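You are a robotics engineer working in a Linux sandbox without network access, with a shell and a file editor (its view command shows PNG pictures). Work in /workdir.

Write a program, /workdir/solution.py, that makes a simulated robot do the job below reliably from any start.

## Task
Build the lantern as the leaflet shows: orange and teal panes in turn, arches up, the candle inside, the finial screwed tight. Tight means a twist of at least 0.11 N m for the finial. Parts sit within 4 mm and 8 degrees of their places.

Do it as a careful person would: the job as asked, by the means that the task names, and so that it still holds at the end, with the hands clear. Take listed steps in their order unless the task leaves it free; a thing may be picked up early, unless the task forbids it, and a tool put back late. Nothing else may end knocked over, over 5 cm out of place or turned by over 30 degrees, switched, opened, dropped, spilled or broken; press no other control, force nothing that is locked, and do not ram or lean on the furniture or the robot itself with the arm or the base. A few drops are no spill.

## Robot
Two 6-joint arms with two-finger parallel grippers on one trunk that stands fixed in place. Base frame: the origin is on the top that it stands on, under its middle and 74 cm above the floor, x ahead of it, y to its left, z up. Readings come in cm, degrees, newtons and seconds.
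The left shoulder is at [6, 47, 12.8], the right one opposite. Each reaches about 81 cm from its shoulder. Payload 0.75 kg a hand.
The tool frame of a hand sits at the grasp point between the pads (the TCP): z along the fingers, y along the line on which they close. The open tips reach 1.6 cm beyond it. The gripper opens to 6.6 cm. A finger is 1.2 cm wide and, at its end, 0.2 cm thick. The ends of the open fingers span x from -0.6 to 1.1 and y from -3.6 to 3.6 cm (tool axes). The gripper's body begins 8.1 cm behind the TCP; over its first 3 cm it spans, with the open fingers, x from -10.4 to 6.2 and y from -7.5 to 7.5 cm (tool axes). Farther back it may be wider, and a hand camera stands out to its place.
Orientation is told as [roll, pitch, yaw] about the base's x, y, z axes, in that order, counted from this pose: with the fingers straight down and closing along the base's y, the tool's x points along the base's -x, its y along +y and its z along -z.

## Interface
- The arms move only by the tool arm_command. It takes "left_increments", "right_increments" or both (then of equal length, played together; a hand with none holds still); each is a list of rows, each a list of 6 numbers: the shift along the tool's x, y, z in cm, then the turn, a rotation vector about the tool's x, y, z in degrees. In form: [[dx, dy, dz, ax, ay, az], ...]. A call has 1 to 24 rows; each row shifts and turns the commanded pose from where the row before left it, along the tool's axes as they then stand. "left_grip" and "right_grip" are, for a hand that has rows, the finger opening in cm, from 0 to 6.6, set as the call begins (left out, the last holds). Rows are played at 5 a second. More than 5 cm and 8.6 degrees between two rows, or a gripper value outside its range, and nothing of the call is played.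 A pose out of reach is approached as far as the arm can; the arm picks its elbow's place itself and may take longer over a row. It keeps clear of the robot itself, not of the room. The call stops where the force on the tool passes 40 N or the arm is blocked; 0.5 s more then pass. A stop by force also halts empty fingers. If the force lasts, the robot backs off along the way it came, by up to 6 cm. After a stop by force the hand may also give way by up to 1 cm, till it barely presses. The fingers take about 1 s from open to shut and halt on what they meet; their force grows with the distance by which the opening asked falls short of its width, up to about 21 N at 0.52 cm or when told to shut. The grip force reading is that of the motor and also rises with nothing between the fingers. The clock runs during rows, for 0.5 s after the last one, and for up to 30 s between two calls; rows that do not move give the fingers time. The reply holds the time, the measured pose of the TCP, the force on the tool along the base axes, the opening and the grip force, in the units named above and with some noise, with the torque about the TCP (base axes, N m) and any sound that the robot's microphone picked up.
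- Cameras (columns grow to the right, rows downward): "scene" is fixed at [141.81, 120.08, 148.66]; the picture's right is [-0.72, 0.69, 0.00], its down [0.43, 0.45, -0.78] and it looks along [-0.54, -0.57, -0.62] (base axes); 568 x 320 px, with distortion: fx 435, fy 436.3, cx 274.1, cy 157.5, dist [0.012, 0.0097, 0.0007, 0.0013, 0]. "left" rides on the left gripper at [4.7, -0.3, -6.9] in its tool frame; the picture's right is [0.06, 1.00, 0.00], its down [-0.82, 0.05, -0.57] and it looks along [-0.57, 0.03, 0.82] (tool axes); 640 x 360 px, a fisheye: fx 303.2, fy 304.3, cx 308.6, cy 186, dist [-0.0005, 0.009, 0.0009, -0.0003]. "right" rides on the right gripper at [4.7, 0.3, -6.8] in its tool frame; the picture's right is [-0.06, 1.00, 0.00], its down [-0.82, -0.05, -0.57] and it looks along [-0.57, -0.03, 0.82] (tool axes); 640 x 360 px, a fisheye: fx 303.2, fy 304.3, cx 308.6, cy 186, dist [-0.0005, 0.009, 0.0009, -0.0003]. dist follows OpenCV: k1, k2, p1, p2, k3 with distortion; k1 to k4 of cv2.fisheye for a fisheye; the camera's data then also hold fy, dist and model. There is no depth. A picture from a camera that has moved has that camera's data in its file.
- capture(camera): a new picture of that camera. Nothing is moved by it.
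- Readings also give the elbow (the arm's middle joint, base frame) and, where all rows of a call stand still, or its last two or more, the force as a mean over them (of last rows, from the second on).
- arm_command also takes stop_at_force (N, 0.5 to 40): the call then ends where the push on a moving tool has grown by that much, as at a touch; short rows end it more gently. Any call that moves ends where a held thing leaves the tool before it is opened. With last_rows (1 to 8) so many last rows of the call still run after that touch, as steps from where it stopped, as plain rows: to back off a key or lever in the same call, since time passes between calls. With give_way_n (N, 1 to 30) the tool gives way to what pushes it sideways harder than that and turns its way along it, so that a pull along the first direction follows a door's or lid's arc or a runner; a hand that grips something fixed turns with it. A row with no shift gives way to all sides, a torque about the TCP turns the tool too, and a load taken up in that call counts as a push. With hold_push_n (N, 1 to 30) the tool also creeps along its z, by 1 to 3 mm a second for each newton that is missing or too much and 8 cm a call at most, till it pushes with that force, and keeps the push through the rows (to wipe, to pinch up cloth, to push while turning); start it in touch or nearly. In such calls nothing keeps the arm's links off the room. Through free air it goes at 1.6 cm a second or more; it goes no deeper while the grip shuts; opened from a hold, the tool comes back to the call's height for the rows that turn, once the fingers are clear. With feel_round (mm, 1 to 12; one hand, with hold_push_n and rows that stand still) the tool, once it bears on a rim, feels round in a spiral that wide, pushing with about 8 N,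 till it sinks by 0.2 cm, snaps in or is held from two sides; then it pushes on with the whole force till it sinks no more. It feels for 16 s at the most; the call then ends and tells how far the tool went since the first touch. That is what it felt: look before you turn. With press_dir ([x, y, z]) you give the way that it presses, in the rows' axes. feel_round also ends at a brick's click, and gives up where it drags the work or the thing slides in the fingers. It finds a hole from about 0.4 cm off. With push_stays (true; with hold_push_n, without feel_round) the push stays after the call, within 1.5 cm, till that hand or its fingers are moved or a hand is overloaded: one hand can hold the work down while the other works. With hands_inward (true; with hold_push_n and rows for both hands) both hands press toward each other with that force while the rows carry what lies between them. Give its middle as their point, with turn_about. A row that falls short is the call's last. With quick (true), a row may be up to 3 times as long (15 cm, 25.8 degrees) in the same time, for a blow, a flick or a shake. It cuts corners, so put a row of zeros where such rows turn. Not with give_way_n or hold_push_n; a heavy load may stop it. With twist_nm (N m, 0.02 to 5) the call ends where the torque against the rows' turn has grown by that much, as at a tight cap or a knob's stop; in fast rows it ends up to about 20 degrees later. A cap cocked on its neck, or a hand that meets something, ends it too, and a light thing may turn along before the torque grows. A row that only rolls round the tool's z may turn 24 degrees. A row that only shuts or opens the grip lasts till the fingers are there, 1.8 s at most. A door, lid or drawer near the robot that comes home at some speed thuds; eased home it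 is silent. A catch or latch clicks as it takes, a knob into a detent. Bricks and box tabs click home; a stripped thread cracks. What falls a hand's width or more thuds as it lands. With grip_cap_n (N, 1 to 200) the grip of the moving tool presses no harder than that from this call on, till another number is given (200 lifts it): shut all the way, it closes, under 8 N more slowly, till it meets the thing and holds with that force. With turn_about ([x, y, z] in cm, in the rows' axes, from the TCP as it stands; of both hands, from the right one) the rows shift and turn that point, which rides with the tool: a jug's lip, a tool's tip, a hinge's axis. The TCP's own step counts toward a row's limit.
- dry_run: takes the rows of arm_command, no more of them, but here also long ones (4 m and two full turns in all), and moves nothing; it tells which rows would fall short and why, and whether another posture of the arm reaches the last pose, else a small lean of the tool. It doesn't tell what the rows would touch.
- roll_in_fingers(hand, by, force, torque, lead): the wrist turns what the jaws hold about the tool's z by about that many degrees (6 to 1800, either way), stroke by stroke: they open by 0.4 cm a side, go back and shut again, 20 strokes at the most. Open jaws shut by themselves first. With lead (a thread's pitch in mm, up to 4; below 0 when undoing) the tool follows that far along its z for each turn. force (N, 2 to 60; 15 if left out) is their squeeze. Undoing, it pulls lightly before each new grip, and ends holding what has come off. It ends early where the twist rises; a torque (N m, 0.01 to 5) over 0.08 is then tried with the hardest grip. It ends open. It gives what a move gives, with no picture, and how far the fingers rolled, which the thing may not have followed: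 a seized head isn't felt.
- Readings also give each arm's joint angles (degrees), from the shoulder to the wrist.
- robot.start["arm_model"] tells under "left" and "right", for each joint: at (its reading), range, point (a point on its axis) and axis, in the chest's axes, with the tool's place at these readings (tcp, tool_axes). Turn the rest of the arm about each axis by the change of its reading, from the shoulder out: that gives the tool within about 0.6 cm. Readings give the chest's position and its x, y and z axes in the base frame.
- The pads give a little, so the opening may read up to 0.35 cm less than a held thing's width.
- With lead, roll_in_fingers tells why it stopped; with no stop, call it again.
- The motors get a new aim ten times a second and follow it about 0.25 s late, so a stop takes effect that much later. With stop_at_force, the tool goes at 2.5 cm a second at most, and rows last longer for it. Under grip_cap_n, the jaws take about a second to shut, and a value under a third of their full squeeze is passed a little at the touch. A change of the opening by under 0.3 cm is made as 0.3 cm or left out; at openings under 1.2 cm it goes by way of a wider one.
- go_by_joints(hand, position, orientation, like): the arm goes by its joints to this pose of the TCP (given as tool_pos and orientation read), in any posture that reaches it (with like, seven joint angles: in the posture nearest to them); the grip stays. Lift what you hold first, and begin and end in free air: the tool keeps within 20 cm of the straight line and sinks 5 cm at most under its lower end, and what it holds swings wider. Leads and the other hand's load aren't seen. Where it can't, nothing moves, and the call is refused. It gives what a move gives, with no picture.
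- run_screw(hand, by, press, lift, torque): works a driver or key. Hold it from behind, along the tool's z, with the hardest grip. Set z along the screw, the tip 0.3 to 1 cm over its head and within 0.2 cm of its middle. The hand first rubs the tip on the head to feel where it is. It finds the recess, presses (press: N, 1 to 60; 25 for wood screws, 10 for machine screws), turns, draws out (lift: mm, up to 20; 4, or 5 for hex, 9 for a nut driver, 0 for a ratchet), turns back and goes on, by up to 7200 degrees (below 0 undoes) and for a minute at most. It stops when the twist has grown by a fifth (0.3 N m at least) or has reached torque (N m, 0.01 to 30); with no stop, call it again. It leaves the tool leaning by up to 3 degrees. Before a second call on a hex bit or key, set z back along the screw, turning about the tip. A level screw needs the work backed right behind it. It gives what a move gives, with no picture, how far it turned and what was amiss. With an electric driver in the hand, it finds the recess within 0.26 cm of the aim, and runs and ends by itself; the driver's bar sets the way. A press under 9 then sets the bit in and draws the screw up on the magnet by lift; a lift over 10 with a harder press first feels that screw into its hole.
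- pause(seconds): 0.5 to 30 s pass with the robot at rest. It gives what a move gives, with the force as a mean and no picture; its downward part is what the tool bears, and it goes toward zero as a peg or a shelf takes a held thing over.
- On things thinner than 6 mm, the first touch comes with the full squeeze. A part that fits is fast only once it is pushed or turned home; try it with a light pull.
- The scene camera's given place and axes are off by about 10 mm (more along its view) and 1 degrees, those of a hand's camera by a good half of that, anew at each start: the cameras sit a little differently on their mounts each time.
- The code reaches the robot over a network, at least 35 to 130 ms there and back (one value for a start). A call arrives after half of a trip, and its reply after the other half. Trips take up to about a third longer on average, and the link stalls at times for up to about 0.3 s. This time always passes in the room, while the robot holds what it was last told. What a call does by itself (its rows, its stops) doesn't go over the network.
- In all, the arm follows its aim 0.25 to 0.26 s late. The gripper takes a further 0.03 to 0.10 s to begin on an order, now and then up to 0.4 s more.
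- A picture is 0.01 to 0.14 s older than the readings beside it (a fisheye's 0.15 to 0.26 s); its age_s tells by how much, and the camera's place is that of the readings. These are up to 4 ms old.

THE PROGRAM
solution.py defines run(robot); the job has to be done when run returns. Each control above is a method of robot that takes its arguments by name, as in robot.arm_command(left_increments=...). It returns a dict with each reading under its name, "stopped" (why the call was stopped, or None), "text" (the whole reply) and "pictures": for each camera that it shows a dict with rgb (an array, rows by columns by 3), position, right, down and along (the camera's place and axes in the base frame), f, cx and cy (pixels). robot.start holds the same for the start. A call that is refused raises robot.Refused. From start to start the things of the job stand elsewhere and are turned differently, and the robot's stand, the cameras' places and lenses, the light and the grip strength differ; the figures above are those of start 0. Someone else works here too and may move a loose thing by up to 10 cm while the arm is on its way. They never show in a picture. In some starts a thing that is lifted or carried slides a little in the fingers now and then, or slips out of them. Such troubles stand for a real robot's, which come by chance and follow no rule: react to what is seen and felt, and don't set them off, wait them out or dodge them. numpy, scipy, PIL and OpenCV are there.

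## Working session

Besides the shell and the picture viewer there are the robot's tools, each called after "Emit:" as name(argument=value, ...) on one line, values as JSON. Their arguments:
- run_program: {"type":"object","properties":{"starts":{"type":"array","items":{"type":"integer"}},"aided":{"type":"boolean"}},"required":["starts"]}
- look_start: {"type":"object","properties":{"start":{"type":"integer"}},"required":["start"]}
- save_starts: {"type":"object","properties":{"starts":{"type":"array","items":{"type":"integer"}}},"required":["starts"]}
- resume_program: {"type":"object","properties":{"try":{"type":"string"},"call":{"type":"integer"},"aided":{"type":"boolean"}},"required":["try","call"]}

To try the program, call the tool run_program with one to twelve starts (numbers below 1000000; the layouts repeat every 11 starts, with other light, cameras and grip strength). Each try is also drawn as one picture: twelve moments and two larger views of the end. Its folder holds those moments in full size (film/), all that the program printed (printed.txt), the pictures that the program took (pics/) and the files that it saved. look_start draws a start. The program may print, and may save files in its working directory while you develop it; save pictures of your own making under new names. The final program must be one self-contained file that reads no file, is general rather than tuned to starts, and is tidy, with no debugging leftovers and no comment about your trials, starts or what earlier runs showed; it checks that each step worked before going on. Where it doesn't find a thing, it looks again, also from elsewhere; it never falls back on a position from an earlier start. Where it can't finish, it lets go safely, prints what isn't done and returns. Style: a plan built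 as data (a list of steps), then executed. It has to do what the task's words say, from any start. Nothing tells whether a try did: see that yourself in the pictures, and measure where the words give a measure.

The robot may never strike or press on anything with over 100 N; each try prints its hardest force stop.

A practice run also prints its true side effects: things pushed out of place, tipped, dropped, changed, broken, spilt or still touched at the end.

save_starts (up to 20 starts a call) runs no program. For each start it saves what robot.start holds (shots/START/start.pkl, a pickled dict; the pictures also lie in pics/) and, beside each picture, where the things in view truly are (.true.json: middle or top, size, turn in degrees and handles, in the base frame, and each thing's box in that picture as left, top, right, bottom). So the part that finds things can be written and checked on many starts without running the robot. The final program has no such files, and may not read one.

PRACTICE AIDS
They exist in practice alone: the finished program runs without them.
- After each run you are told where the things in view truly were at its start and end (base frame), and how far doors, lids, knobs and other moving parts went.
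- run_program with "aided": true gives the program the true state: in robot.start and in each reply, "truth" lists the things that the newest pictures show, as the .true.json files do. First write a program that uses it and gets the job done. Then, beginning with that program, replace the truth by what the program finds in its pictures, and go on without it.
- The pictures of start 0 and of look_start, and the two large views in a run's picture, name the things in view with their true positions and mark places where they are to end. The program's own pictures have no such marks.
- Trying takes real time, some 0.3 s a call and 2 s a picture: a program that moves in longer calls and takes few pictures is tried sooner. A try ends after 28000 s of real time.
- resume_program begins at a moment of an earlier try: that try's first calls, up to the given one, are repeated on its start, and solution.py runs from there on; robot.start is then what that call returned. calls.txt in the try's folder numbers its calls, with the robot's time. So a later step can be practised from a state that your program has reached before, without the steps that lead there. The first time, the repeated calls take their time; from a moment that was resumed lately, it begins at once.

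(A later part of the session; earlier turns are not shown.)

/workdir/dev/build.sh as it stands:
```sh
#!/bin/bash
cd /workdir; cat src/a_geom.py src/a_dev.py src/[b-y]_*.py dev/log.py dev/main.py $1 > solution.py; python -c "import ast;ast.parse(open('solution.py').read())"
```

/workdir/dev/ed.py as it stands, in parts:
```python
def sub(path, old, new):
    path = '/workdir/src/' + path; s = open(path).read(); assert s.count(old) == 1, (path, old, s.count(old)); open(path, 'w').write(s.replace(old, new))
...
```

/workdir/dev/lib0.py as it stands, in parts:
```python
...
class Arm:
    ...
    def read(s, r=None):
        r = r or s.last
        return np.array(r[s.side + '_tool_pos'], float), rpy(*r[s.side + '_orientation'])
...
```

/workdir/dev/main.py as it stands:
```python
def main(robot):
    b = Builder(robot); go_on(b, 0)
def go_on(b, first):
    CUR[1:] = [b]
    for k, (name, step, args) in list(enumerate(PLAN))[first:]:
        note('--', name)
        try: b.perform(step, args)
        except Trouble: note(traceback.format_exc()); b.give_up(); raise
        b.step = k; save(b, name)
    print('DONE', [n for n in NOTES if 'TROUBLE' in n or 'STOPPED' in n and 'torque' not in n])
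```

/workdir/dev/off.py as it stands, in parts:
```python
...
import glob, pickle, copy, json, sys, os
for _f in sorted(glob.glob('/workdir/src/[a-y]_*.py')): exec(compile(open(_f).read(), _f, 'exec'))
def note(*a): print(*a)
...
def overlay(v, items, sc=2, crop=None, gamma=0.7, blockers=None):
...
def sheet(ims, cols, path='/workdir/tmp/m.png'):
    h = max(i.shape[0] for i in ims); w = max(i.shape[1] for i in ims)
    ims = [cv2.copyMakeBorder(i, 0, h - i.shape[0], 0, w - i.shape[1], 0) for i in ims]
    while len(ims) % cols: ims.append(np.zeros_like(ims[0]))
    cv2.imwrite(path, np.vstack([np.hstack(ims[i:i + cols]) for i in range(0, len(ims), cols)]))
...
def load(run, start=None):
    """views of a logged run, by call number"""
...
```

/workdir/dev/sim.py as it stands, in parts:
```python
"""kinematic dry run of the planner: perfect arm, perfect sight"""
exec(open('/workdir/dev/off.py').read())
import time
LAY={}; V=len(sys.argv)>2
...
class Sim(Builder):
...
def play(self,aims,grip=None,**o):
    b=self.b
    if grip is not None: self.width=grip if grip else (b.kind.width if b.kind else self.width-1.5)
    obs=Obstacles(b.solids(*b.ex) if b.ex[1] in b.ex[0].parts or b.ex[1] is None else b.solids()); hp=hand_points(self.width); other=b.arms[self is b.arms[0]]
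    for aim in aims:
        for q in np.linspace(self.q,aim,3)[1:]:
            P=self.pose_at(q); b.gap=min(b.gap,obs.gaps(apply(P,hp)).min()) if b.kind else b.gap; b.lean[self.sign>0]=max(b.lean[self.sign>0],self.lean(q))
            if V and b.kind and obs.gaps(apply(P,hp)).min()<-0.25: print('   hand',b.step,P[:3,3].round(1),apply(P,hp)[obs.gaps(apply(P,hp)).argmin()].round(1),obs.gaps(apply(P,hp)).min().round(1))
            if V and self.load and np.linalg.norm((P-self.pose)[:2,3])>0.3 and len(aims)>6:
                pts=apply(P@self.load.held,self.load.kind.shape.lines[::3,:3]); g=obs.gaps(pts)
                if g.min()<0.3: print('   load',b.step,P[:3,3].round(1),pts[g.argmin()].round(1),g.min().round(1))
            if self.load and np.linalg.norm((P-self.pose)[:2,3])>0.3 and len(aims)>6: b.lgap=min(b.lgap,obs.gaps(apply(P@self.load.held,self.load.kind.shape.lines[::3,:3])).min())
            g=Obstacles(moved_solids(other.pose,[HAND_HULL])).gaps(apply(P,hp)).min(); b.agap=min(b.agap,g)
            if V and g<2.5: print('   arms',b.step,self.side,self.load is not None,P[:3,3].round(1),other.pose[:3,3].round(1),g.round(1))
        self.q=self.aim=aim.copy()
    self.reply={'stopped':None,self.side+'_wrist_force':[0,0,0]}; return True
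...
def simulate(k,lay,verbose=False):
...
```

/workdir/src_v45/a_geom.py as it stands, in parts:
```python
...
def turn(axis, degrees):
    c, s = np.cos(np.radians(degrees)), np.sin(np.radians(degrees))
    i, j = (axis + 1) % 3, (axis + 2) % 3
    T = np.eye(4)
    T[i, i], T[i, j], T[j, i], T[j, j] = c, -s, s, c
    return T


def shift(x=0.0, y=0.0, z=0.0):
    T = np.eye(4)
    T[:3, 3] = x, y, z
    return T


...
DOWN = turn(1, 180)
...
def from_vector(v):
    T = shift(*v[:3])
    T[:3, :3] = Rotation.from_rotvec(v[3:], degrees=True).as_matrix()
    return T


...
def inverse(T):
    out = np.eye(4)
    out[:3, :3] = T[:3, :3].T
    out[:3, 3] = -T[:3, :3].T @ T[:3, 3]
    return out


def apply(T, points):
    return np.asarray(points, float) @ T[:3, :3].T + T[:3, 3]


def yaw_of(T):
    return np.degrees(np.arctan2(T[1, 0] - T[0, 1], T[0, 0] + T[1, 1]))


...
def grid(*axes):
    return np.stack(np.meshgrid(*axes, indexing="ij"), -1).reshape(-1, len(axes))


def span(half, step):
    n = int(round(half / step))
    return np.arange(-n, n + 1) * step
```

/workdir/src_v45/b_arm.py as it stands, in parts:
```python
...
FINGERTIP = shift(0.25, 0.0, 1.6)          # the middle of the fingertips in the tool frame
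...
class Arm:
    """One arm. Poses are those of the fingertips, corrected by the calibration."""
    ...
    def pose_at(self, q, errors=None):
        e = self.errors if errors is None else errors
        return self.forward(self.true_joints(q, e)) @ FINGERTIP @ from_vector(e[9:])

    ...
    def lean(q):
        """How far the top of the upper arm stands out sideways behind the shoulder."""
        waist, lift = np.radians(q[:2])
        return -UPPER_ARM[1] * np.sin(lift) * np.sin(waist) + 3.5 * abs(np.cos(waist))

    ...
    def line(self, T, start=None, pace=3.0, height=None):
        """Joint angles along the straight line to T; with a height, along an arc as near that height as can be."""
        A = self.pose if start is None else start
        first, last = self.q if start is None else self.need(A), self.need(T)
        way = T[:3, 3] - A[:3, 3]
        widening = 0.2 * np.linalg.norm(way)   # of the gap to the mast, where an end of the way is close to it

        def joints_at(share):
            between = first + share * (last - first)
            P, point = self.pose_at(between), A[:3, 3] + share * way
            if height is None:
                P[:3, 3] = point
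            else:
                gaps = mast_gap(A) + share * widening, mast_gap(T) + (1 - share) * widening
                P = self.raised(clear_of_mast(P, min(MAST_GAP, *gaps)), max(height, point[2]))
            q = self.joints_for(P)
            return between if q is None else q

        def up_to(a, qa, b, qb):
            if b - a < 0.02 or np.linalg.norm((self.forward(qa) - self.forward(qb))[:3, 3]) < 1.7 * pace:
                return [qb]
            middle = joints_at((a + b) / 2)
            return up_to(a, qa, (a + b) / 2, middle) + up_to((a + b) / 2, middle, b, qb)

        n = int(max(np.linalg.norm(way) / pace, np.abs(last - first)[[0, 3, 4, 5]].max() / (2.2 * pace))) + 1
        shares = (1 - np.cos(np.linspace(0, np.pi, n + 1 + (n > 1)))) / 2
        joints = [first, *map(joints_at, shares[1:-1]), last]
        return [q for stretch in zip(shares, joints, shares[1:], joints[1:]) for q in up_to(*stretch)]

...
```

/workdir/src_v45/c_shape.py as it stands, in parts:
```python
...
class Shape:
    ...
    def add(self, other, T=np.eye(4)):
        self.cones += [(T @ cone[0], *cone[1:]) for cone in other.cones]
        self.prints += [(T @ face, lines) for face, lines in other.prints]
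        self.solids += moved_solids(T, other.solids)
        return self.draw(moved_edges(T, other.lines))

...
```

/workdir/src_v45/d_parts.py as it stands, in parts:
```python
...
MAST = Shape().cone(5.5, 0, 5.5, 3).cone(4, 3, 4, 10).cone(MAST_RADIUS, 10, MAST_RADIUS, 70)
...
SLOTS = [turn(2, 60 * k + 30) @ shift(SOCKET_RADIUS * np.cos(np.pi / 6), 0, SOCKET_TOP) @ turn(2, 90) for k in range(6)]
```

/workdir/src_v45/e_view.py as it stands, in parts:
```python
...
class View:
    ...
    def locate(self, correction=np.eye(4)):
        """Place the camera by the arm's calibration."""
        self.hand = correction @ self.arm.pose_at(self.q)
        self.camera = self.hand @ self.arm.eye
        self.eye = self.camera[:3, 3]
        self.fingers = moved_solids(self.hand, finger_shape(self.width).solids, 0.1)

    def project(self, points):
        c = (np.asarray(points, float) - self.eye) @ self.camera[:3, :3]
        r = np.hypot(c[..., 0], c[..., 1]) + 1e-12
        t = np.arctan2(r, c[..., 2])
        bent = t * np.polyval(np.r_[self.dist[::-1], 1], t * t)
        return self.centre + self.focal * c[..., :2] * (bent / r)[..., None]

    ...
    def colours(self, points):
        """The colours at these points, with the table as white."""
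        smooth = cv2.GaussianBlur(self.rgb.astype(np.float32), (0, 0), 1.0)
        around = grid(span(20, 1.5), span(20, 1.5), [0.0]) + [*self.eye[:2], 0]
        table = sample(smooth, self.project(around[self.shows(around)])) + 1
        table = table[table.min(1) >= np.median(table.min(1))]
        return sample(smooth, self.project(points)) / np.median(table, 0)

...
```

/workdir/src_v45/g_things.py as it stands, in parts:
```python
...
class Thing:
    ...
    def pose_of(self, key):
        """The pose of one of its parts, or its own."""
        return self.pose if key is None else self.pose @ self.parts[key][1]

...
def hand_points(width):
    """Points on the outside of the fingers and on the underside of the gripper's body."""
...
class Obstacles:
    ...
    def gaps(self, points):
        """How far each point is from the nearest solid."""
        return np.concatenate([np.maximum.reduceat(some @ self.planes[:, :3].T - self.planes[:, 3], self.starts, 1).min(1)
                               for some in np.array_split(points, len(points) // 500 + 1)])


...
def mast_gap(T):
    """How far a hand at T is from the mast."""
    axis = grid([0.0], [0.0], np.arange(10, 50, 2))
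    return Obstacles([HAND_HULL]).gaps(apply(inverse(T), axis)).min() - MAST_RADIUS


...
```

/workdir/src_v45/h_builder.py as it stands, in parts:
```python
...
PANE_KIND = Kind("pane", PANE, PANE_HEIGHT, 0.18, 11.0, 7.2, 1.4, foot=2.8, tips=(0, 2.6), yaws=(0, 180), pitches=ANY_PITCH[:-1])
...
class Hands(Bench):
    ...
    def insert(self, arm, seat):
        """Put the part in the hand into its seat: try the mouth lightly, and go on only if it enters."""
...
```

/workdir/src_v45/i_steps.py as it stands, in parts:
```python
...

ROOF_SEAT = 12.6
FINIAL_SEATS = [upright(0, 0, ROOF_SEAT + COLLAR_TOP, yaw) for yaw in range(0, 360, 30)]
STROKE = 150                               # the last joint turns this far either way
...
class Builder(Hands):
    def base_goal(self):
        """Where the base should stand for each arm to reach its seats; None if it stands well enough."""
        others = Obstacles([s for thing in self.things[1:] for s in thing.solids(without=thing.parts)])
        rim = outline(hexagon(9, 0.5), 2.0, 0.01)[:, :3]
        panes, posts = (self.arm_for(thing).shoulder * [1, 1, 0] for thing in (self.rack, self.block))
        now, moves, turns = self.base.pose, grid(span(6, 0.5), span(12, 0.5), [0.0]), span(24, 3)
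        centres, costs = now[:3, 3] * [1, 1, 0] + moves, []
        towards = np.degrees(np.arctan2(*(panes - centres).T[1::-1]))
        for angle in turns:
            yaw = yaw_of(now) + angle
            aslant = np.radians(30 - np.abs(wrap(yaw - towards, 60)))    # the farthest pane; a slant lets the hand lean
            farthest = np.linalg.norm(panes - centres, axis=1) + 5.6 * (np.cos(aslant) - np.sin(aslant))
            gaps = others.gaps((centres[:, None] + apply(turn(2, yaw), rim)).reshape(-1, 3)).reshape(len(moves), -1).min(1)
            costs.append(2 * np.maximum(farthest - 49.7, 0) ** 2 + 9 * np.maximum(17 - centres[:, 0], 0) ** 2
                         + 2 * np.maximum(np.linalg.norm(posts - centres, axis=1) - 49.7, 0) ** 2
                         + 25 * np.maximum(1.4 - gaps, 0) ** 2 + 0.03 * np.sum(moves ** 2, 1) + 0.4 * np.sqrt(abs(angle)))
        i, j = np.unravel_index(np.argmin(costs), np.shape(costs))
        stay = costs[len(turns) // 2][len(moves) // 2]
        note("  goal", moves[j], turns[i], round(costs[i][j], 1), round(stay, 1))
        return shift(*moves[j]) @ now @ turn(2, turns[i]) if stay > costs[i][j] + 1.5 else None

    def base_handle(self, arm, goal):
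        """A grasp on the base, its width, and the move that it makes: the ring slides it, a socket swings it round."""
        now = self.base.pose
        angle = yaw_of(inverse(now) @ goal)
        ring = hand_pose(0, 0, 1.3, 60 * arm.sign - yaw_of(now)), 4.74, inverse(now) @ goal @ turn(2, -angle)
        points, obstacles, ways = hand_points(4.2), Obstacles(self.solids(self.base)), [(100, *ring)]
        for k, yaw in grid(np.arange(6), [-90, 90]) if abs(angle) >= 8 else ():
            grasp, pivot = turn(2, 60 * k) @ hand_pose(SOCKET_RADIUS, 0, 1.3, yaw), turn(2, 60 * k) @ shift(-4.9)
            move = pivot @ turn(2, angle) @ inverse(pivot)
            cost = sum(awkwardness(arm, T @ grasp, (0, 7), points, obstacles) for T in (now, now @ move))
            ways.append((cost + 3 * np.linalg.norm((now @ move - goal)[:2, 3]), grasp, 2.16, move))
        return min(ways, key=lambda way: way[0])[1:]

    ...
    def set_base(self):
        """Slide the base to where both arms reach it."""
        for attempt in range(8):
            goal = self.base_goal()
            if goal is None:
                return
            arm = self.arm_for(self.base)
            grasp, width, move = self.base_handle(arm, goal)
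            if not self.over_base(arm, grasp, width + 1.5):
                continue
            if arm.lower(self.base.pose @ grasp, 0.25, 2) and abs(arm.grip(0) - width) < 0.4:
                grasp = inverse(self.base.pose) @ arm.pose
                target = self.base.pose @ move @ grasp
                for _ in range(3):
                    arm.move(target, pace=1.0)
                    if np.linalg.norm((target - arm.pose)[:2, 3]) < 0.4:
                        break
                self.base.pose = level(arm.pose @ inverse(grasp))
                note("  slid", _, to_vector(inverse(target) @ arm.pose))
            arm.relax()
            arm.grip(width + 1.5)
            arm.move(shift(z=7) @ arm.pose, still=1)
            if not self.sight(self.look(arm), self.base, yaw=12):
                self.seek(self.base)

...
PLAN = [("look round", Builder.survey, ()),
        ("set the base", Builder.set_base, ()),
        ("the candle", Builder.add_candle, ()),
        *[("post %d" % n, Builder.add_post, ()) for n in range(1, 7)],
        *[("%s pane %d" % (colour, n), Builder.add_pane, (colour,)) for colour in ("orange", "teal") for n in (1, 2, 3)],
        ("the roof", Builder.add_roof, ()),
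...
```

```bash
cd /workdir && python - <<'E'
import sys; sys.path.insert(0,'dev')
from ed import *
sub('i_steps.py','''    def base_goal(self):
        """Where the base should stand for each arm to reach its seats; None if it stands well enough."""
''','''    def base_goal(self, gain):
        """Where the base should stand for each arm to reach its seats; None if that gains too little."""
''')
sub('i_steps.py','''        now, moves, turns = self.base.pose, grid(span(6, 0.5), span(12, 0.5), [0.0]), span(24, 3)
''','''        now, moves = self.base.pose, grid(span(6, 0.5), span(12, 0.5), [0.0])
        turns = [angle for angle in span(24, 3) if not 0 < abs(angle) < LEAST_SWING]
''')
sub('i_steps.py','''if stay > costs[i][j] + 1.5 else None''','''if stay > costs[i][j] + gain else None''')
sub('i_steps.py','''if abs(angle) >= 8 else ():''','''if abs(angle) > LEAST_SWING else ():''')
sub('i_steps.py','''            goal = self.base_goal()
''','''            goal = self.base_goal(1.5 + attempt)
''')
sub('i_steps.py','''ROOF_SEAT = 12.6
''','''LEAST_SWING = 8                            # the base cannot be turned by less
ROOF_SEAT = 12.6
''')
E
(python dev/sim.py "[0,1,2,3,4,5]" > tmp/a.txt & python dev/sim.py "[6,7,8,9,10]" > tmp/b.txt; wait); cat tmp/a.txt tmp/b.txt | sed -E 's/survey.*base\[/[/; s/<[0-9.]+>//g; s/ c:.* (o:[^ ]* o:[^ ]* o:)/ \1/' | cut -c1-170; grep -h " goal " runs/04[2-7]*/notes.txt | awk '{print $(NF-2)}' | sort -n | uniq -c | tr '\n' ';'
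```

```text
0 [17.2  0.7 -0. ] o:4/p-5 o:7/p-10 o:3/p0 t:3/p0 t:7/p10 t:0/p0 r*:0/p5 f*:0/p0 lean [10.2 13.8] arms 3 43s
1 [16.8  1.8 -0. ] o:3/p0 o:3/p0 o:4/p-5 t:3/p0 t:7/p-5 t:0/p0 r*:0/p0 f*:1/p0 lean [ 9.7 13.8] arms 3 41s
2 [17.4  0.9 15. ] o:7/p-10 o:6/p-10 o:3/p0 t:3/p0 t:7/p-10 t:0/p0 r*:0/p0 f*:1/p0 lean [21.9 13.8] arms 3 44s
3 [17.  -1.2 -9. ] o:4/p-5 o:7/p-10 o:3/p0 t:3/p0 t:6/p-5 t:1/p0 r*:0/p0 f*:1/p0 lean [13.1 22.1] arms 3 52s
4 [16.9 -1.6  0. ] o:7/p-10 o:5/p-5 o:3/p0 t:3/p0 t:7/p5 t:1/p0 r*:0/p0 f*:1/p0 lean [13.  19.8] arms 3 33s
5 [17.2 -1.5 12. ] o:4/p0 o:5/p-5 o:3/p0 t:3/p0 t:7/p-10 t:0/p0 r*:0/p0 f*:1/p0 lean [13.7 20. ] arms 3 22s
6 [17.1 -0.4 33.2] o:12/p10!h-0.1 o:11/p15!l-0.0 o:3/p0 t:3/p0 t:8/p10 t:4/p15 r*:1/p5 f*:0/p0!h0.1 lean [10.1 13.8] arms 3 44s
7 [16.8  1.8  0. ] o:3/p0 o:6/p-5 o:3/p0 t:3/p0 t:4/p-5 t:0/p0 r*:0/p5 f*:1/p0 lean [13.   9.5] arms 3 40s
8 [17.2  1.5 -0. ] o:3/p0 o:5/p-5 o:3/p0 t:3/p0 t:7/p-10 t:1/p5 r*:2/p10 f*:1/p0 lean [10.2 13.8] arms 3 39s
9 [17.4  1.   9.1] o:19/p20!h-0.1 o:6/p-10 o:3/p0 t:3/p0 t:7/p-10 t:0/p0 r*:0/p0 f*:1/p0 lean [10.3 13.8] arms 3 41s
10 [ 17.5   1.5 -24. ] o:12/p10!h0.1 o:3/p0 o:5/p-5 t:3/p0 t:6/p-10 t:0/p0 r*:0/p0 f*:1/p0 lean [10.1 13.8] arms 3 39s
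      4 -24;      4 -9;      4 -6;     57 0;     15 3;      1 6;      2 15;      1 18;      1 24;
```

```bash
cd /workdir && sed -i 's/for angle in span(24, 3) if not/for angle in span(27, 3) if not/' src/i_steps.py && sed 's#/workdir/src/#/workdir/src_v45/#' dev/off.py > tmp/off45.py && sed 's#/workdir/dev/off.py#/workdir/tmp/off45.py#' dev/sim.py > tmp/sim45.py && (python tmp/sim45.py "[6,9,10]" > tmp/a.txt & python dev/sim.py "[6,9,10]" > tmp/b.txt; wait); cat tmp/a.txt tmp/b.txt | sed -E 's/survey.*base\[/[/; s/<[0-9.]+>//g; s/ c:.* (o:[^ ]* o:[^ ]* o:)/ \1/' | cut -c1-170; grep -h -A1 "\-- orange pane 1\|-- teal pane 2" runs/047_start28[145]/notes.txt | grep grasp
```

```text
6 [16.5 -0.7 23.9] o:6/p10 o:9/p15 o:3/p0 t:4/p0 t:11/p15!l0.1 t:4/p15 r*:1/p5 f*:0/p0!h0.0 lean [10.  13.8] arms 3 52s
9 [17.1  1.3  0. ] o:14/p-15!h-0.1 o:4/p-5 o:3/p0 t:3/p0 t:8/p-10 t:0/p0 r*:0/p0 f*:1/p0 lean [10.2 13.8] arms 3 31s
10 [ 17.5   1.5 -24. ] o:12/p10!h0.1 o:3/p0 o:5/p-5 t:3/p0 t:6/p-10 t:0/p0 r*:0/p0 f*:1/p0 lean [10.1 13.8] arms 3 19s
6 [16.5 -0.4 26.9] o:10/p5!h0.2 o:9/p15 o:3/p0 t:4/p0 t:9/p15 t:4/p15 r*:1/p5 f*:0/p0!h0.1 lean [10.1 13.7] arms 4 25s
9 [17.4  1.   9.1] o:19/p20!h-0.1 o:6/p-10 o:3/p0 t:3/p0 t:7/p-10 t:0/p0 r*:0/p0 f*:1/p0 lean [10.3 13.8] arms 3 26s
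10 [ 18.5   1.2 -27. ] o:10/p-10!h0.2 o:3/p0 o:6/p-10 t:3/p0 t:6/p-10 t:0/p0 r*:0/p0 f*:1/p0 lean [10.1 14. ] arms 4 33s
513  grasp 6.1 10 0
654  grasp 9.0 15 0
296  grasp 16.7 -20 180
437  grasp 4.6 -5 180
328  grasp 14.5 -15 180
470  grasp 2.8 0 180
```

```bash
cd /workdir && python - <<'E'
import sys; sys.path.insert(0,'dev')
from ed import *
sub('i_steps.py','''        now, moves = self.base.pose, grid(span(6, 0.5), span(12, 0.5), [0.0])
        turns = [angle for angle in span(27, 3) if not 0 < abs(angle) < LEAST_SWING]
''','''        now, moves, turns = self.base.pose, grid(span(6, 0.5), span(12, 0.5), [0.0]), span(27, 3)
''')
sub('i_steps.py','''        i, j = np.unravel_index(np.argmin(costs), np.shape(costs))
        stay = costs[len(turns) // 2][len(moves) // 2]
''','''        i, unturned = np.argmin(np.min(costs, axis=1)), len(turns) // 2
        i = i if abs(turns[i]) > LEAST_SWING else unturned
        j, stay = np.argmin(costs[i]), costs[unturned][len(moves) // 2]
''')
E
cat > tmp/t23.py <<'E'
import sys
ks=eval(sys.argv[1]); sys.argv=sys.argv[:1]; __name__='x'
exec(open('/workdir/dev/sim.py').read())
def add_pane(self, colour):
    free=[k for k in range(colour == "teal", 6, 2) if ("pane", k) not in self.base.parts]
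    key = min((k for k in self.rack.parts if self.colours[k] == colour), key=lambda k: abs(self.rack.pose_of(k)[1, 3]), default=None)
    self.add(self.rack, key, PANE_KIND, "tmp", [SLOTS[s] @ turn(2, a) for s in free for a in (0,180)])
    shape,seat=self.base.parts.pop("tmp"); self.base.parts["pane",min(free,key=lambda s:np.linalg.norm((SLOTS[s]-seat)[:3,3]))]=shape,seat
Sim.add_pane=add_pane
for k in ks: simulate(k,LAY[k])
E
(python dev/sim.py "range(11)" > tmp/a.txt & python tmp/t23.py "range(11)" > tmp/b.txt; wait); cat tmp/a.txt tmp/b.txt | sed -E 's/survey.*base\[/[/; s/<[0-9.]+>//g; s/ c:.* (o:[^ ]* o:[^ ]* o:)/ \1/; s/ r\*.*lean/ lean/; s/ arms.*//' | cut -c1-170
```

```text
0 [17.2  0.7 -0. ] o:4/p-5 o:7/p-10 o:3/p0 t:3/p0 t:7/p10 t:0/p0 lean [10.2 13.8]
1 [16.8  1.8 -0. ] o:3/p0 o:3/p0 o:4/p-5 t:3/p0 t:7/p-5 t:0/p0 lean [ 9.7 13.8]
2 [17.4  0.9 15. ] o:7/p-10 o:6/p-10 o:3/p0 t:3/p0 t:7/p-10 t:0/p0 lean [21.9 13.8]
3 [17.1 -2.  -0. ] o:4/p-5!h-0.0 o:7/p5 o:3/p0 t:3/p0 t:4/p-5 t:1/p0 lean [13.1 18.1]
4 [16.9 -1.6  0. ] o:7/p-10 o:5/p-5 o:3/p0 t:3/p0 t:7/p5 t:1/p0 lean [13.  19.8]
5 [17.2 -1.5 12. ] o:4/p0 o:5/p-5 o:3/p0 t:3/p0 t:7/p-10 t:0/p0 lean [13.7 20. ]
6 [16.5 -0.4 26.9] o:10/p5!h0.2 o:9/p15 o:3/p0 t:4/p0 t:9/p15 t:4/p15 lean [10.1 13.7]
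7 [16.8  1.8  0. ] o:3/p0 o:6/p-5 o:3/p0 t:3/p0 t:4/p-5 t:0/p0 lean [13.   9.5]
8 [17.2  1.5 -0. ] o:3/p0 o:5/p-5 o:3/p0 t:3/p0 t:7/p-10 t:1/p5 lean [10.2 13.8]
9 [17.1  1.3  0. ] o:14/p-15!h-0.1 o:4/p-5 o:3/p0 t:3/p0 t:8/p-10 t:0/p0 lean [10.2 13.8]
10 [ 18.5   1.2 -27. ] o:10/p-10!h0.2 o:3/p0 o:6/p-10 t:3/p0 t:6/p-10 t:0/p0 lean [10.1 14. ]
0 [17.2  0.7 -0. ] o:3/p0 o:4/p-5 o:7/p-10 t:3/p0 t:3/p0 t:4/p10 lean [10.2 13.8]
1 [16.8  1.8 -0. ] o:3/p0 o:3/p0 o:4/p-5 t:3/p0 t:3/p0 t:4/p5 lean [ 9.7 13.8]
2 [17.4  0.9 15. ] o:6/p-10 o:3/p0 o:6/p-10 t:3/p0 t:3/p0 t:4/p-10 lean [21.9 13.8]
3 [17.1 -2.  -0. ] o:4/p-5!h-0.0 o:3/p0 o:7/p5 t:3/p0 t:3/p0 t:1/p-5 lean [13.1 18.1]
4 [16.9 -1.6  0. ] o:7/p-10 o:3/p0 o:4/p0 t:3/p0 t:4/p0 t:4/p5 lean [13.  19.8]
5 [17.2 -1.5 12. ] o:3/p0 o:3/p0 o:5/p-5 t:3/p0 t:3/p0 t:4/p-10 lean [13.7 21.1]
6 [16.5 -0.4 26.9] o:9/p-5!h0.2 o:4/p0 o:9/p-15 t:3/p0 t:5/p-5 t:6/p15 lean [10.1 13.7]
7 [16.8  1.8  0. ] o:3/p0 o:3/p0 o:6/p-5 t:3/p0 t:3/p0 t:1/p-5 lean [13.   9.5]
8 [17.2  1.5 -0. ] o:3/p0 o:3/p0 o:5/p-5 t:3/p0 t:3/p0 t:4/p10 lean [10.2 13.8]
9 [17.1  1.3  0. ] o:13/p-15!h-0.1 o:3/p0 o:4/p-5 t:3/p0 t:3/p0 t:5/p-10 lean [10.2 13.7]
10 [ 18.5   1.2 -27. ] o:9/p-10!h0.2 o:3/p0 o:6/p-10 t:3/p0 t:3/p0 t:4/p10 lean [10.1 14. ]
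```

```bash
cd /workdir && sed -n 88,102p src/g_things.py && sed 's/<-0.25: print/<0.12: print/' dev/sim.py > tmp/simv.py && (python tmp/simv.py "[3]" v > tmp/a.txt & python tmp/simv.py "[9]" v > tmp/b.txt; wait); grep "  hand" tmp/a.txt | head -8; echo; grep "  hand" tmp/b.txt | head -8
```

```text
def awkwardness(arm, T, heights, points, obstacles):
    """How unfit the pose T is for the arm, when the hand has to rise from it by these heights."""
    cost = 0.0
    for height in heights:
        q = arm.joints_for(shift(z=height) @ T)
        if q is None or arm.lean(q) > arm.room - 0.7 or q[2] < 24 or q[4] > JOINT_HIGH[4] - 6:
            return np.inf
        cost = max(cost, (q[5] / 110) ** 2 + (max(abs(q[5]) - 150, 0) / 6) ** 2 + (max(50 - q[2], 0) / 12) ** 2)
    gaps = np.min([obstacles.gaps(apply(T, points) + [0, 0, height]) for height in (0, 2, 4)], 0)
    if gaps.min() < -0.3:
        return np.inf
    return cost + 4 * np.sum(np.sort(np.maximum(1.2 - gaps, 0))[-3:] ** 2) + 40 * (gaps.min() < 0)

   hand orange pane 1 [  5.9 -11.9  15.5] [ 0.6 -2.3 25.5] 0.1
   hand orange pane 1 [  5.7 -11.7  15.4] [-0.  -2.3 25.4] -0.0
   hand orange pane 1 [  5.5 -11.4  15.4] [-0.7 -2.2 25.3] -0.0

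   hand orange pane 1 [22.7 10.8  7.8] [21.9  5.4 13. ] 0.1
   hand orange pane 1 [22.8 10.7  7.8] [22.   5.4 13. ] 0.0
   hand orange pane 1 [22.8 10.7  7.8] [17.1  7.  12.9] -0.1
   hand orange pane 1 [22.8 10.7  7.8] [17.2  7.  12.9] -0.1
   hand orange pane 1 [22.8 10.6  8.4] [17.1  7.  13.6] -0.0
```

```bash
cd /workdir && grep -n "MAST\b\|MAST_GAP\|HAND_HULL\|STANDS" src/[a-g]*.py | cut -c1-200; grep -h -A12 "^def mast_gap" src/*.py;  grep -h -A14 "^def clear_of_mast" src/*.py
```

```text
src/b_arm.py:160:                P = self.raised(clear_of_mast(P, min(MAST_GAP, *gaps)), max(height, point[2]))
src/d_parts.py:66:MAST = Shape().cone(5.5, 0, 5.5, 3).cone(4, 3, 4, 10).cone(MAST_RADIUS, 10, MAST_RADIUS, 70)
src/d_parts.py:68:STANDS = [faces(grid([x, 70 * way], [-45, 45], [0]), grid([x + 20 * way, 70 * way], [-45, 45], [28]))
src/g_things.py:64:HAND_HULL = faces(hand_points(6.6), hand_points(6.6) - [0, 0, 8])
src/g_things.py:65:MAST_GAP = 1.5
src/g_things.py:71:    return Obstacles([HAND_HULL]).gaps(apply(inverse(T), axis)).min() - MAST_RADIUS
src/g_things.py:74:def clear_of_mast(T, gap=MAST_GAP):
src/g_tz_find.py:12:        seen = view.shows(points, MAST.solids) & (unit(view.eye - points)[:, 2] > 0.6)
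def mast_gap(T):
    """How far a hand at T is from the mast."""
    axis = grid([0.0], [0.0], np.arange(10, 50, 2))
    return Obstacles([HAND_HULL]).gaps(apply(inverse(T), axis)).min() - MAST_RADIUS


def clear_of_mast(T, gap=MAST_GAP):
    """The hand's pose T, shifted away from the mast if it comes too near."""
    while mast_gap(T) < gap:
        T = shift(*0.3 * unit(T[:2, 3])) @ T
    return T


def clear_of_mast(T, gap=MAST_GAP):
    """The hand's pose T, shifted away from the mast if it comes too near."""
    while mast_gap(T) < gap:
        T = shift(*0.3 * unit(T[:2, 3])) @ T
    return T


def level(T):
    return upright(T[0, 3], T[1, 3], 0, yaw_of(T))


def from_above(T):
    """Whether the fingers of a hand at T point downward and close level."""
    return T[2, 2] < -0.6 and abs(T[2, 1]) < 0.135
```

```bash
cd /workdir && grep -n "MAST_RADIUS =" src/*.py; cat > dev/mastgap.py <<'E'
exec(open('/workdir/dev/off.py').read())
for pat in sys.argv[1:]:
  for f in sorted(glob.glob('/workdir/runs/%s/log.pkl'%pat)):
    L=pickle.load(open(f,'rb')); out=[]; pts=hand_points(1.5)
    for n,name,kw,r in L['calls']:
        if name!='arm_command': continue
        for s in ('left','right'):
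            if s+'_increments' not in kw: continue
            T=shift(*r[s+'_tool_pos']); T[:3,:3]=Rotation.from_euler('xyz',r[s+'_orientation'],degrees=True).as_matrix(); T=T@DOWN
            for row in kw[s+'_increments'][::-1]:
                if np.hypot(*T[:2,3])<18: out.append((round(mast_gap(T@FINGERTIP),1),n,s[0],np.round(T[:3,3]).tolist()))
                T=T@inverse(from_vector(np.array(row)))
    out.sort(); st=int(f.split('start')[1].split('/')[0]); print(f.split('/')[-2],st%11,*[o for i,o in enumerate(out[:40]) if o[1] not in [p[1] for p in out[:i]]][:2])
E
python dev/mastgap.py '04[2-7]*' | sed 's/np.float64//g' | sort -k2n | cut -c1-130
```

```text
src/d_parts.py:65:MAST_RADIUS = 2.3
042_start264 0 ((0.7), 490, 'l', [17.0, -4.0, 23.0]) ((0.8), 184, 'r', [10.0, -2.0, 27.0])
046_start275 0 ((0.4), 432, 'l', [14.0, 5.0, 15.0]) ((0.4), 433, 'l', [14.0, 5.0, 14.0])
042_start265 1 ((0.9), 564, 'r', [10.0, -10.0, 24.0]) ((1.0), 484, 'l', [17.0, -5.0, 18.0])
046_start276 1 ((0.9), 403, 'l', [17.0, -5.0, 22.0]) ((0.9), 406, 'l', [17.0, -5.0, 21.0])
042_start266 2 ((1.1), 485, 'l', [16.0, -3.0, 14.0]) ((1.2), 477, 'l', [16.0, -4.0, 18.0])
046_start277 2 ((1.0), 582, 'r', [7.0, -13.0, 24.0]) ((1.1), 76, 'r', [-2.0, -15.0, 17.0])
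042_start267 3 ((-0.7), 244, 'l', [12.0, 3.0, 20.0]) ((-0.7), 245, 'l', [12.0, 3.0, 16.0])
045_start278 3 ((-1.7), 310, 'l', [11.0, 2.0, 23.0]) ((-1.6), 311, 'l', [11.0, 3.0, 16.0])
047_start289 3 ((-0.4), 247, 'l', [12.0, 3.0, 16.0]) ((-0.4), 248, 'l', [12.0, 3.0, 16.0])
042_start268 4 ((-0.0), 221, 'l', [11.0, 3.0, 27.0]) ((0.1), 243, 'l', [10.0, -3.0, 18.0])
046_start279 4 ((-0.0), 223, 'l', [11.0, 4.0, 27.0]) ((0.3), 290, 'l', [10.0, 11.0, 27.0])
046_start280 5 ((-0.1), 401, 'r', [12.0, -11.0, 24.0]) ((0.1), 63, 'l', [11.0, 6.0, 12.0])
047_start281 6 ((-0.6), 666, 'l', [15.0, -6.0, 23.0]) ((-0.5), 665, 'l', [15.0, -6.0, 23.0])
046_start271 7 ((0.1), 94, 'r', [12.0, -7.0, 18.0]) ((0.8), 93, 'r', [15.0, -2.0, 17.0])
047_start282 7 ((0.6), 76, 'r', [12.0, -9.0, 22.0]) ((0.7), 555, 'r', [5.0, -13.0, 24.0])
047_start283 8 ((-0.6), 422, 'l', [14.0, 4.0, 22.0]) ((-0.5), 414, 'l', [14.0, 5.0, 24.0])
047_start284 9 ((0.7), 17, 'l', [12.0, -1.0, 18.0]) ((0.9), 19, 'l', [12.0, -2.0, 18.0])
042_start263 10 ((0.1), 62, 'r', [12.0, -6.0, 12.0]) ((0.4), 60, 'r', [12.0, -6.0, 4.0])
044_start274 10 ((-0.7), 63, 'r', [11.0, -6.0, 12.0]) ((-0.5), 61, 'r', [11.0, -6.0, 4.0])
045_start274 10 ((-0.9), 63, 'r', [11.0, -6.0, 12.0]) ((-0.6), 61, 'r', [11.0, -6.0, 4.0])
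047_start285 10 ((-0.9), 62, 'r', [11.0, -6.0, 12.0]) ((-0.5), 60, 'r', [11.0, -6.0, 4.0])
```

```bash
cd /workdir && python - <<'E'
exec(open('/workdir/dev/off.py').read())
L,V=load(45,278)
ims=[]
for n in (313,324):
    v=V[n]; v.locate(); own=V[n-1]; own.locate()
    T=own.hand; print(T.round(2), mast_gap(T), Obstacles(MAST.solids).gaps(apply(T,hand_points(1.7))).min())
    im=overlay(v,[],1.0,None).copy()
    for u in v.project(apply(T,hand_points(1.7))): cv2.circle(im,tuple(int(x) for x in u),1,(0,255,0),-1)
    for u in v.project(grid([0.0],[-2.3,2.3],np.arange(4,50,2.))): cv2.circle(im,tuple(int(x) for x in u),1,(255,0,255),-1)
    ims.append(im[::-1,::-1])
sheet(ims,2)
E
grep -A3 "\-- post 5" runs/045_start278/notes.txt | head -3
```

```text
[[ 0.61  0.78  0.12 11.94]
 [ 0.76 -0.63  0.15  2.68]
 [ 0.19 -0.01 -0.98 14.64]
 [ 0.    0.    0.    1.  ]] -0.9227626698801528 1.475737708252459
[[ 0.61  0.79  0.11 12.12]
 [ 0.77 -0.62  0.14  2.77]
 [ 0.18 -0.   -0.98 10.88]
 [ 0.    0.    0.    1.  ]] -0.7834743130031976 1.744799044604135
298-- post 5
299  grasp 1.8 10 210
303  sight post block 0.8 249 [ 0.02 -0.01  0.03 -0.19  0.07  0.12]
```

View /workdir/tmp/m.png

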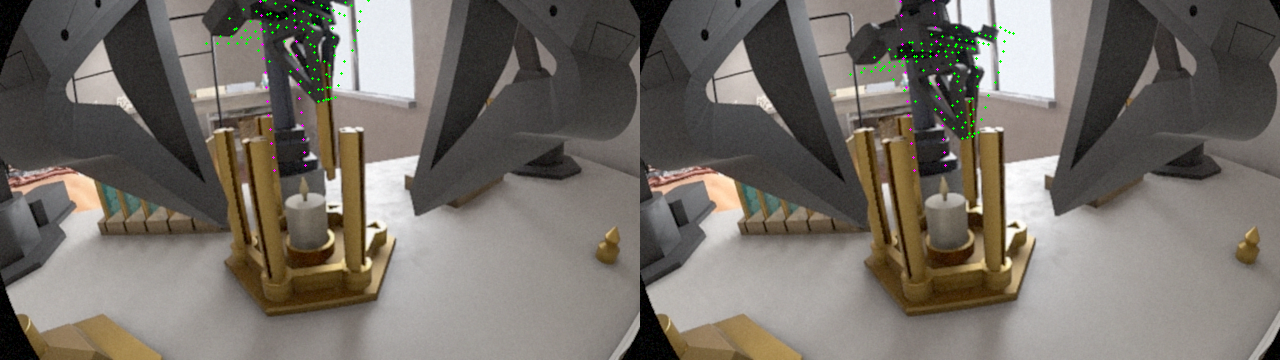

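```bash
cd /workdir && cat > tmp/t24.py <<'E'
import sys
sys.argv=sys.argv[:1]; __name__='x'
exec(open('/workdir/dev/sim.py').read())
_play=Arm.play
def play2(self,aims,grip=None,**o):
    b=self.b
    if getattr(b,'step','')=='orange pane 1':
        G=[Obstacles(MAST.solids).gaps(apply(self.pose_at(q),hand_points(1.4))).min() for q in aims]
        if min(G)<0.8:
            print('load',self.load is not None,'room',self.room)
            for q,g in list(zip(aims,G)):
                if g<4: P=self.pose_at(q); print(P[:3,3].round(1),round(yaw_of(P)),q.round(),round(self.lean(q),1),'pts %.1f hull %.1f'%(g,mast_gap(P)))
    return _play(self,aims,grip,**o)
Arm.play=play2
PLAN[:]=PLAN[:10]
simulate(3,LAY[3])
E
python tmp/t24.py | cut -c1-150
```

```text
load False room 23.0
[  6.2 -10.4  15.6] 27 [105.  -8. 115. -32.  61.  62.] 4.7 pts 3.3 hull 2.8
[  6.2 -10.4  15.4] 19 [105.  -7. 114. -30.  62.  56.] 4.3 pts 2.5 hull 2.3
[  6.3 -10.5  15.4] 12 [104.  -6. 113. -28.  64.  49.] 4.1 pts 1.7 hull 1.7
[  6.3 -10.6  15.4] 4 [103.  -6. 112. -26.  65.  41.] 3.8 pts 0.9 hull 0.8
[  6.4 -10.9  15.4] -5 [102.  -6. 111. -24.  66.  32.] 3.7 pts 0.5 hull 0.2
[  6.5 -11.2  15.4] -14 [101.  -6. 111. -22.  67.  23.] 3.5 pts 0.4 hull 0.2
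[  6.3 -11.   15.4] -23 [100.  -4. 109. -19.  69.  14.] 2.9 pts 0.2 hull 0.1
[  6.1 -11.   15.4] -32 [ 99.  -4. 107. -17.  70.   5.] 2.5 pts 0.2 hull 0.2
[  6.1 -11.2  15.4] -40 [ 98.  -3. 107. -14.  71.  -5.] 2.3 pts 0.4 hull 0.4
[  6.1 -11.4  15.4] -48 [ 97.  -3. 106. -11.  72. -15.] 2.1 pts 0.5 hull 0.4
[  6.  -11.6  15.4] -53 [ 95.  -3. 105.  -9.  73. -24.] 1.9 pts 0.4 hull 0.2
[  6.1 -12.1  15.6] -53 [ 94.  -4. 105.  -7.  74. -34.] 2.1 pts 0.4 hull 0.3
[  5.7 -11.7  15.4] -52 [ 93.  -2. 104.  -4.  75. -42.] 1.3 pts -0.0 hull -0.1
[  5.2 -11.   15.4] -35 [ 93.  -0. 102.  -2.  76. -49.] 0.4 pts 0.2 hull -0.0
[  4.9 -10.6  15.4] 15 [ 92.   1. 100.  -0.  77. -56.] -0.2 pts 0.9 hull 0.1
[  4.6 -10.2  15.4] 97 [ 92.   2.  99.   1.  77. -62.] -0.7 pts 1.3 hull -0.0
[  4.5 -10.1  15.4] 146 [ 91.   2.  99.   3.  78. -67.] -1.0 pts 1.7 hull 0.1
[  4.3 -10.   15.4] 165 [ 91.   2.  98.   4.  78. -71.] -1.2 pts 1.7 hull 0.2
[ 4.3 -9.9 15.4] 173 [ 91.   3.  98.   4.  78. -74.] -1.4 pts 1.4 hull 0.2
[ 4.2 -9.9 15.4] 176 [ 90.   3.  98.   5.  79. -76.] -1.4 pts 1.2 hull 0.2
[ 4.  -9.6 15.4] 177 [ 91.   3.  97.   5.  79. -77.] -1.7 pts 0.9 hull -0.1
[ 4.  -9.8 12.2] -177 [ 91.   5. 102.   5.  73. -77.] -2.3 pts 1.0 hull 0.1
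[ 4.  -9.8 12.2] -177 [ 91.   5. 102.   5.  73. -77.] -2.3 pts 1.0 hull 0.1
3 survey lean 9.5 room[13.5, 23.0] base[17.1 -2.  -0. ] c:0/p0<1.8> p:3/p5<1.8> p:0/p-5<1.7> p:1/p5<1.5> p:0/p5<1.6> p:4/p15<1.3> p:4/p15<2.1> o:4/p-5
```

```bash
cd /workdir && python - <<'E'
import sys; sys.path.insert(0,'dev')
from ed import *
sub('b_arm.py','''        way = T[:3, 3] - A[:3, 3]
        widening = 0.2 * np.linalg.norm(way)   # of the gap to the mast, where an end of the way is close to it
''','''        way, swing = T[:3, 3] - A[:3, 3], np.abs(last - first)[[0, 3, 4, 5]].max()
        widening = 0.2 * np.linalg.norm(way) + 0.06 * swing   # of the gap to the mast, from an end that is close to it
''')
sub('b_arm.py','''np.abs(last - first)[[0, 3, 4, 5]].max() / (2.2 * pace))) + 1''','''swing / (2.2 * pace))) + 1''')
E
python tmp/t24.py | cut -c1-150;  (python dev/sim.py "[0,1,2,3,4,5]" > tmp/a.txt & python dev/sim.py "[6,7,8,9,10]" > tmp/b.txt; wait); cat tmp/a.txt tmp/b.txt | sed -E 's/survey.*base\[/[/; s/<[0-9.]+>//g; s/ [a-z]\**:[0-9]+\/p-?[0-9]+( |$)/ /g; s/ [a-z]\**:[0-9]+\/p-?[0-9]+( |$)/ /g' | cut -c1-170
```

```text
3 survey lean 9.5 room[13.5, 23.0] base[17.1 -2.  -0. ] c:0/p0<1.8> p:3/p5<1.8> p:0/p-5<1.7> p:1/p5<1.5> p:0/p5<1.6> p:4/p15<1.3> p:4/p15<2.1> o:4/p-5
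0 [17.2  0.7 -0. ] p:1/p5 o:4/p-5 t:7/p10 lean [10.2 13.8] arms 3 44s
1 [16.8  1.8 -0. ] p:0/p5 o:3/p0 t:7/p-5 lean [ 9.7 13.8] arms 3 37s
2 [17.4  0.9 15. ] p:1/p5 o:7/p-10 t:7/p-10 lean [21.9 13.8] arms 3 44s
3 [17.1 -2.  -0. ] p:1/p5 o:4/p-5 t:4/p-5 lean [13.1 18.1] arms 4 47s
4 [16.9 -1.6  0. ] p:1/p-5!h0.2 p:6/p20 t:3/p0 f*:1/p0 lean [13.  19.8] arms 3 34s
5 [17.2 -1.5 12. ] p:1/p-5!h0.2 p:10/p25 t:3/p0 f*:1/p0 lean [13.7 20. ] arms 3 26s
6 [16.5 -0.4 26.9] p:1/p5 o:10/p5!h0.2 t:9/p15 f*:0/p0!h0.1 lean [10.1 13.7] arms 3 44s
7 [16.8  1.8  0. ] p:1/p5 o:3/p0 t:4/p-5 lean [13.   9.5] arms 3 39s
8 [17.2  1.5 -0. ] p:1/p5 o:3/p0 t:7/p-10 lean [10.2 13.8] arms 3 38s
9 [17.1  1.3  0. ] p:0/p0 o:14/p-15!h-0.1 t:8/p-10 lean [10.2 13.8] arms 3 34s
10 [ 18.5   1.2 -27. ] p:1/p5 o:10/p-10!h0.2 t:6/p-10 lean [10.1 14. ] arms 4 36s
```

```bash
cd /workdir && dev/build.sh && cp -r src src_v46
```

```text
(no output)
```

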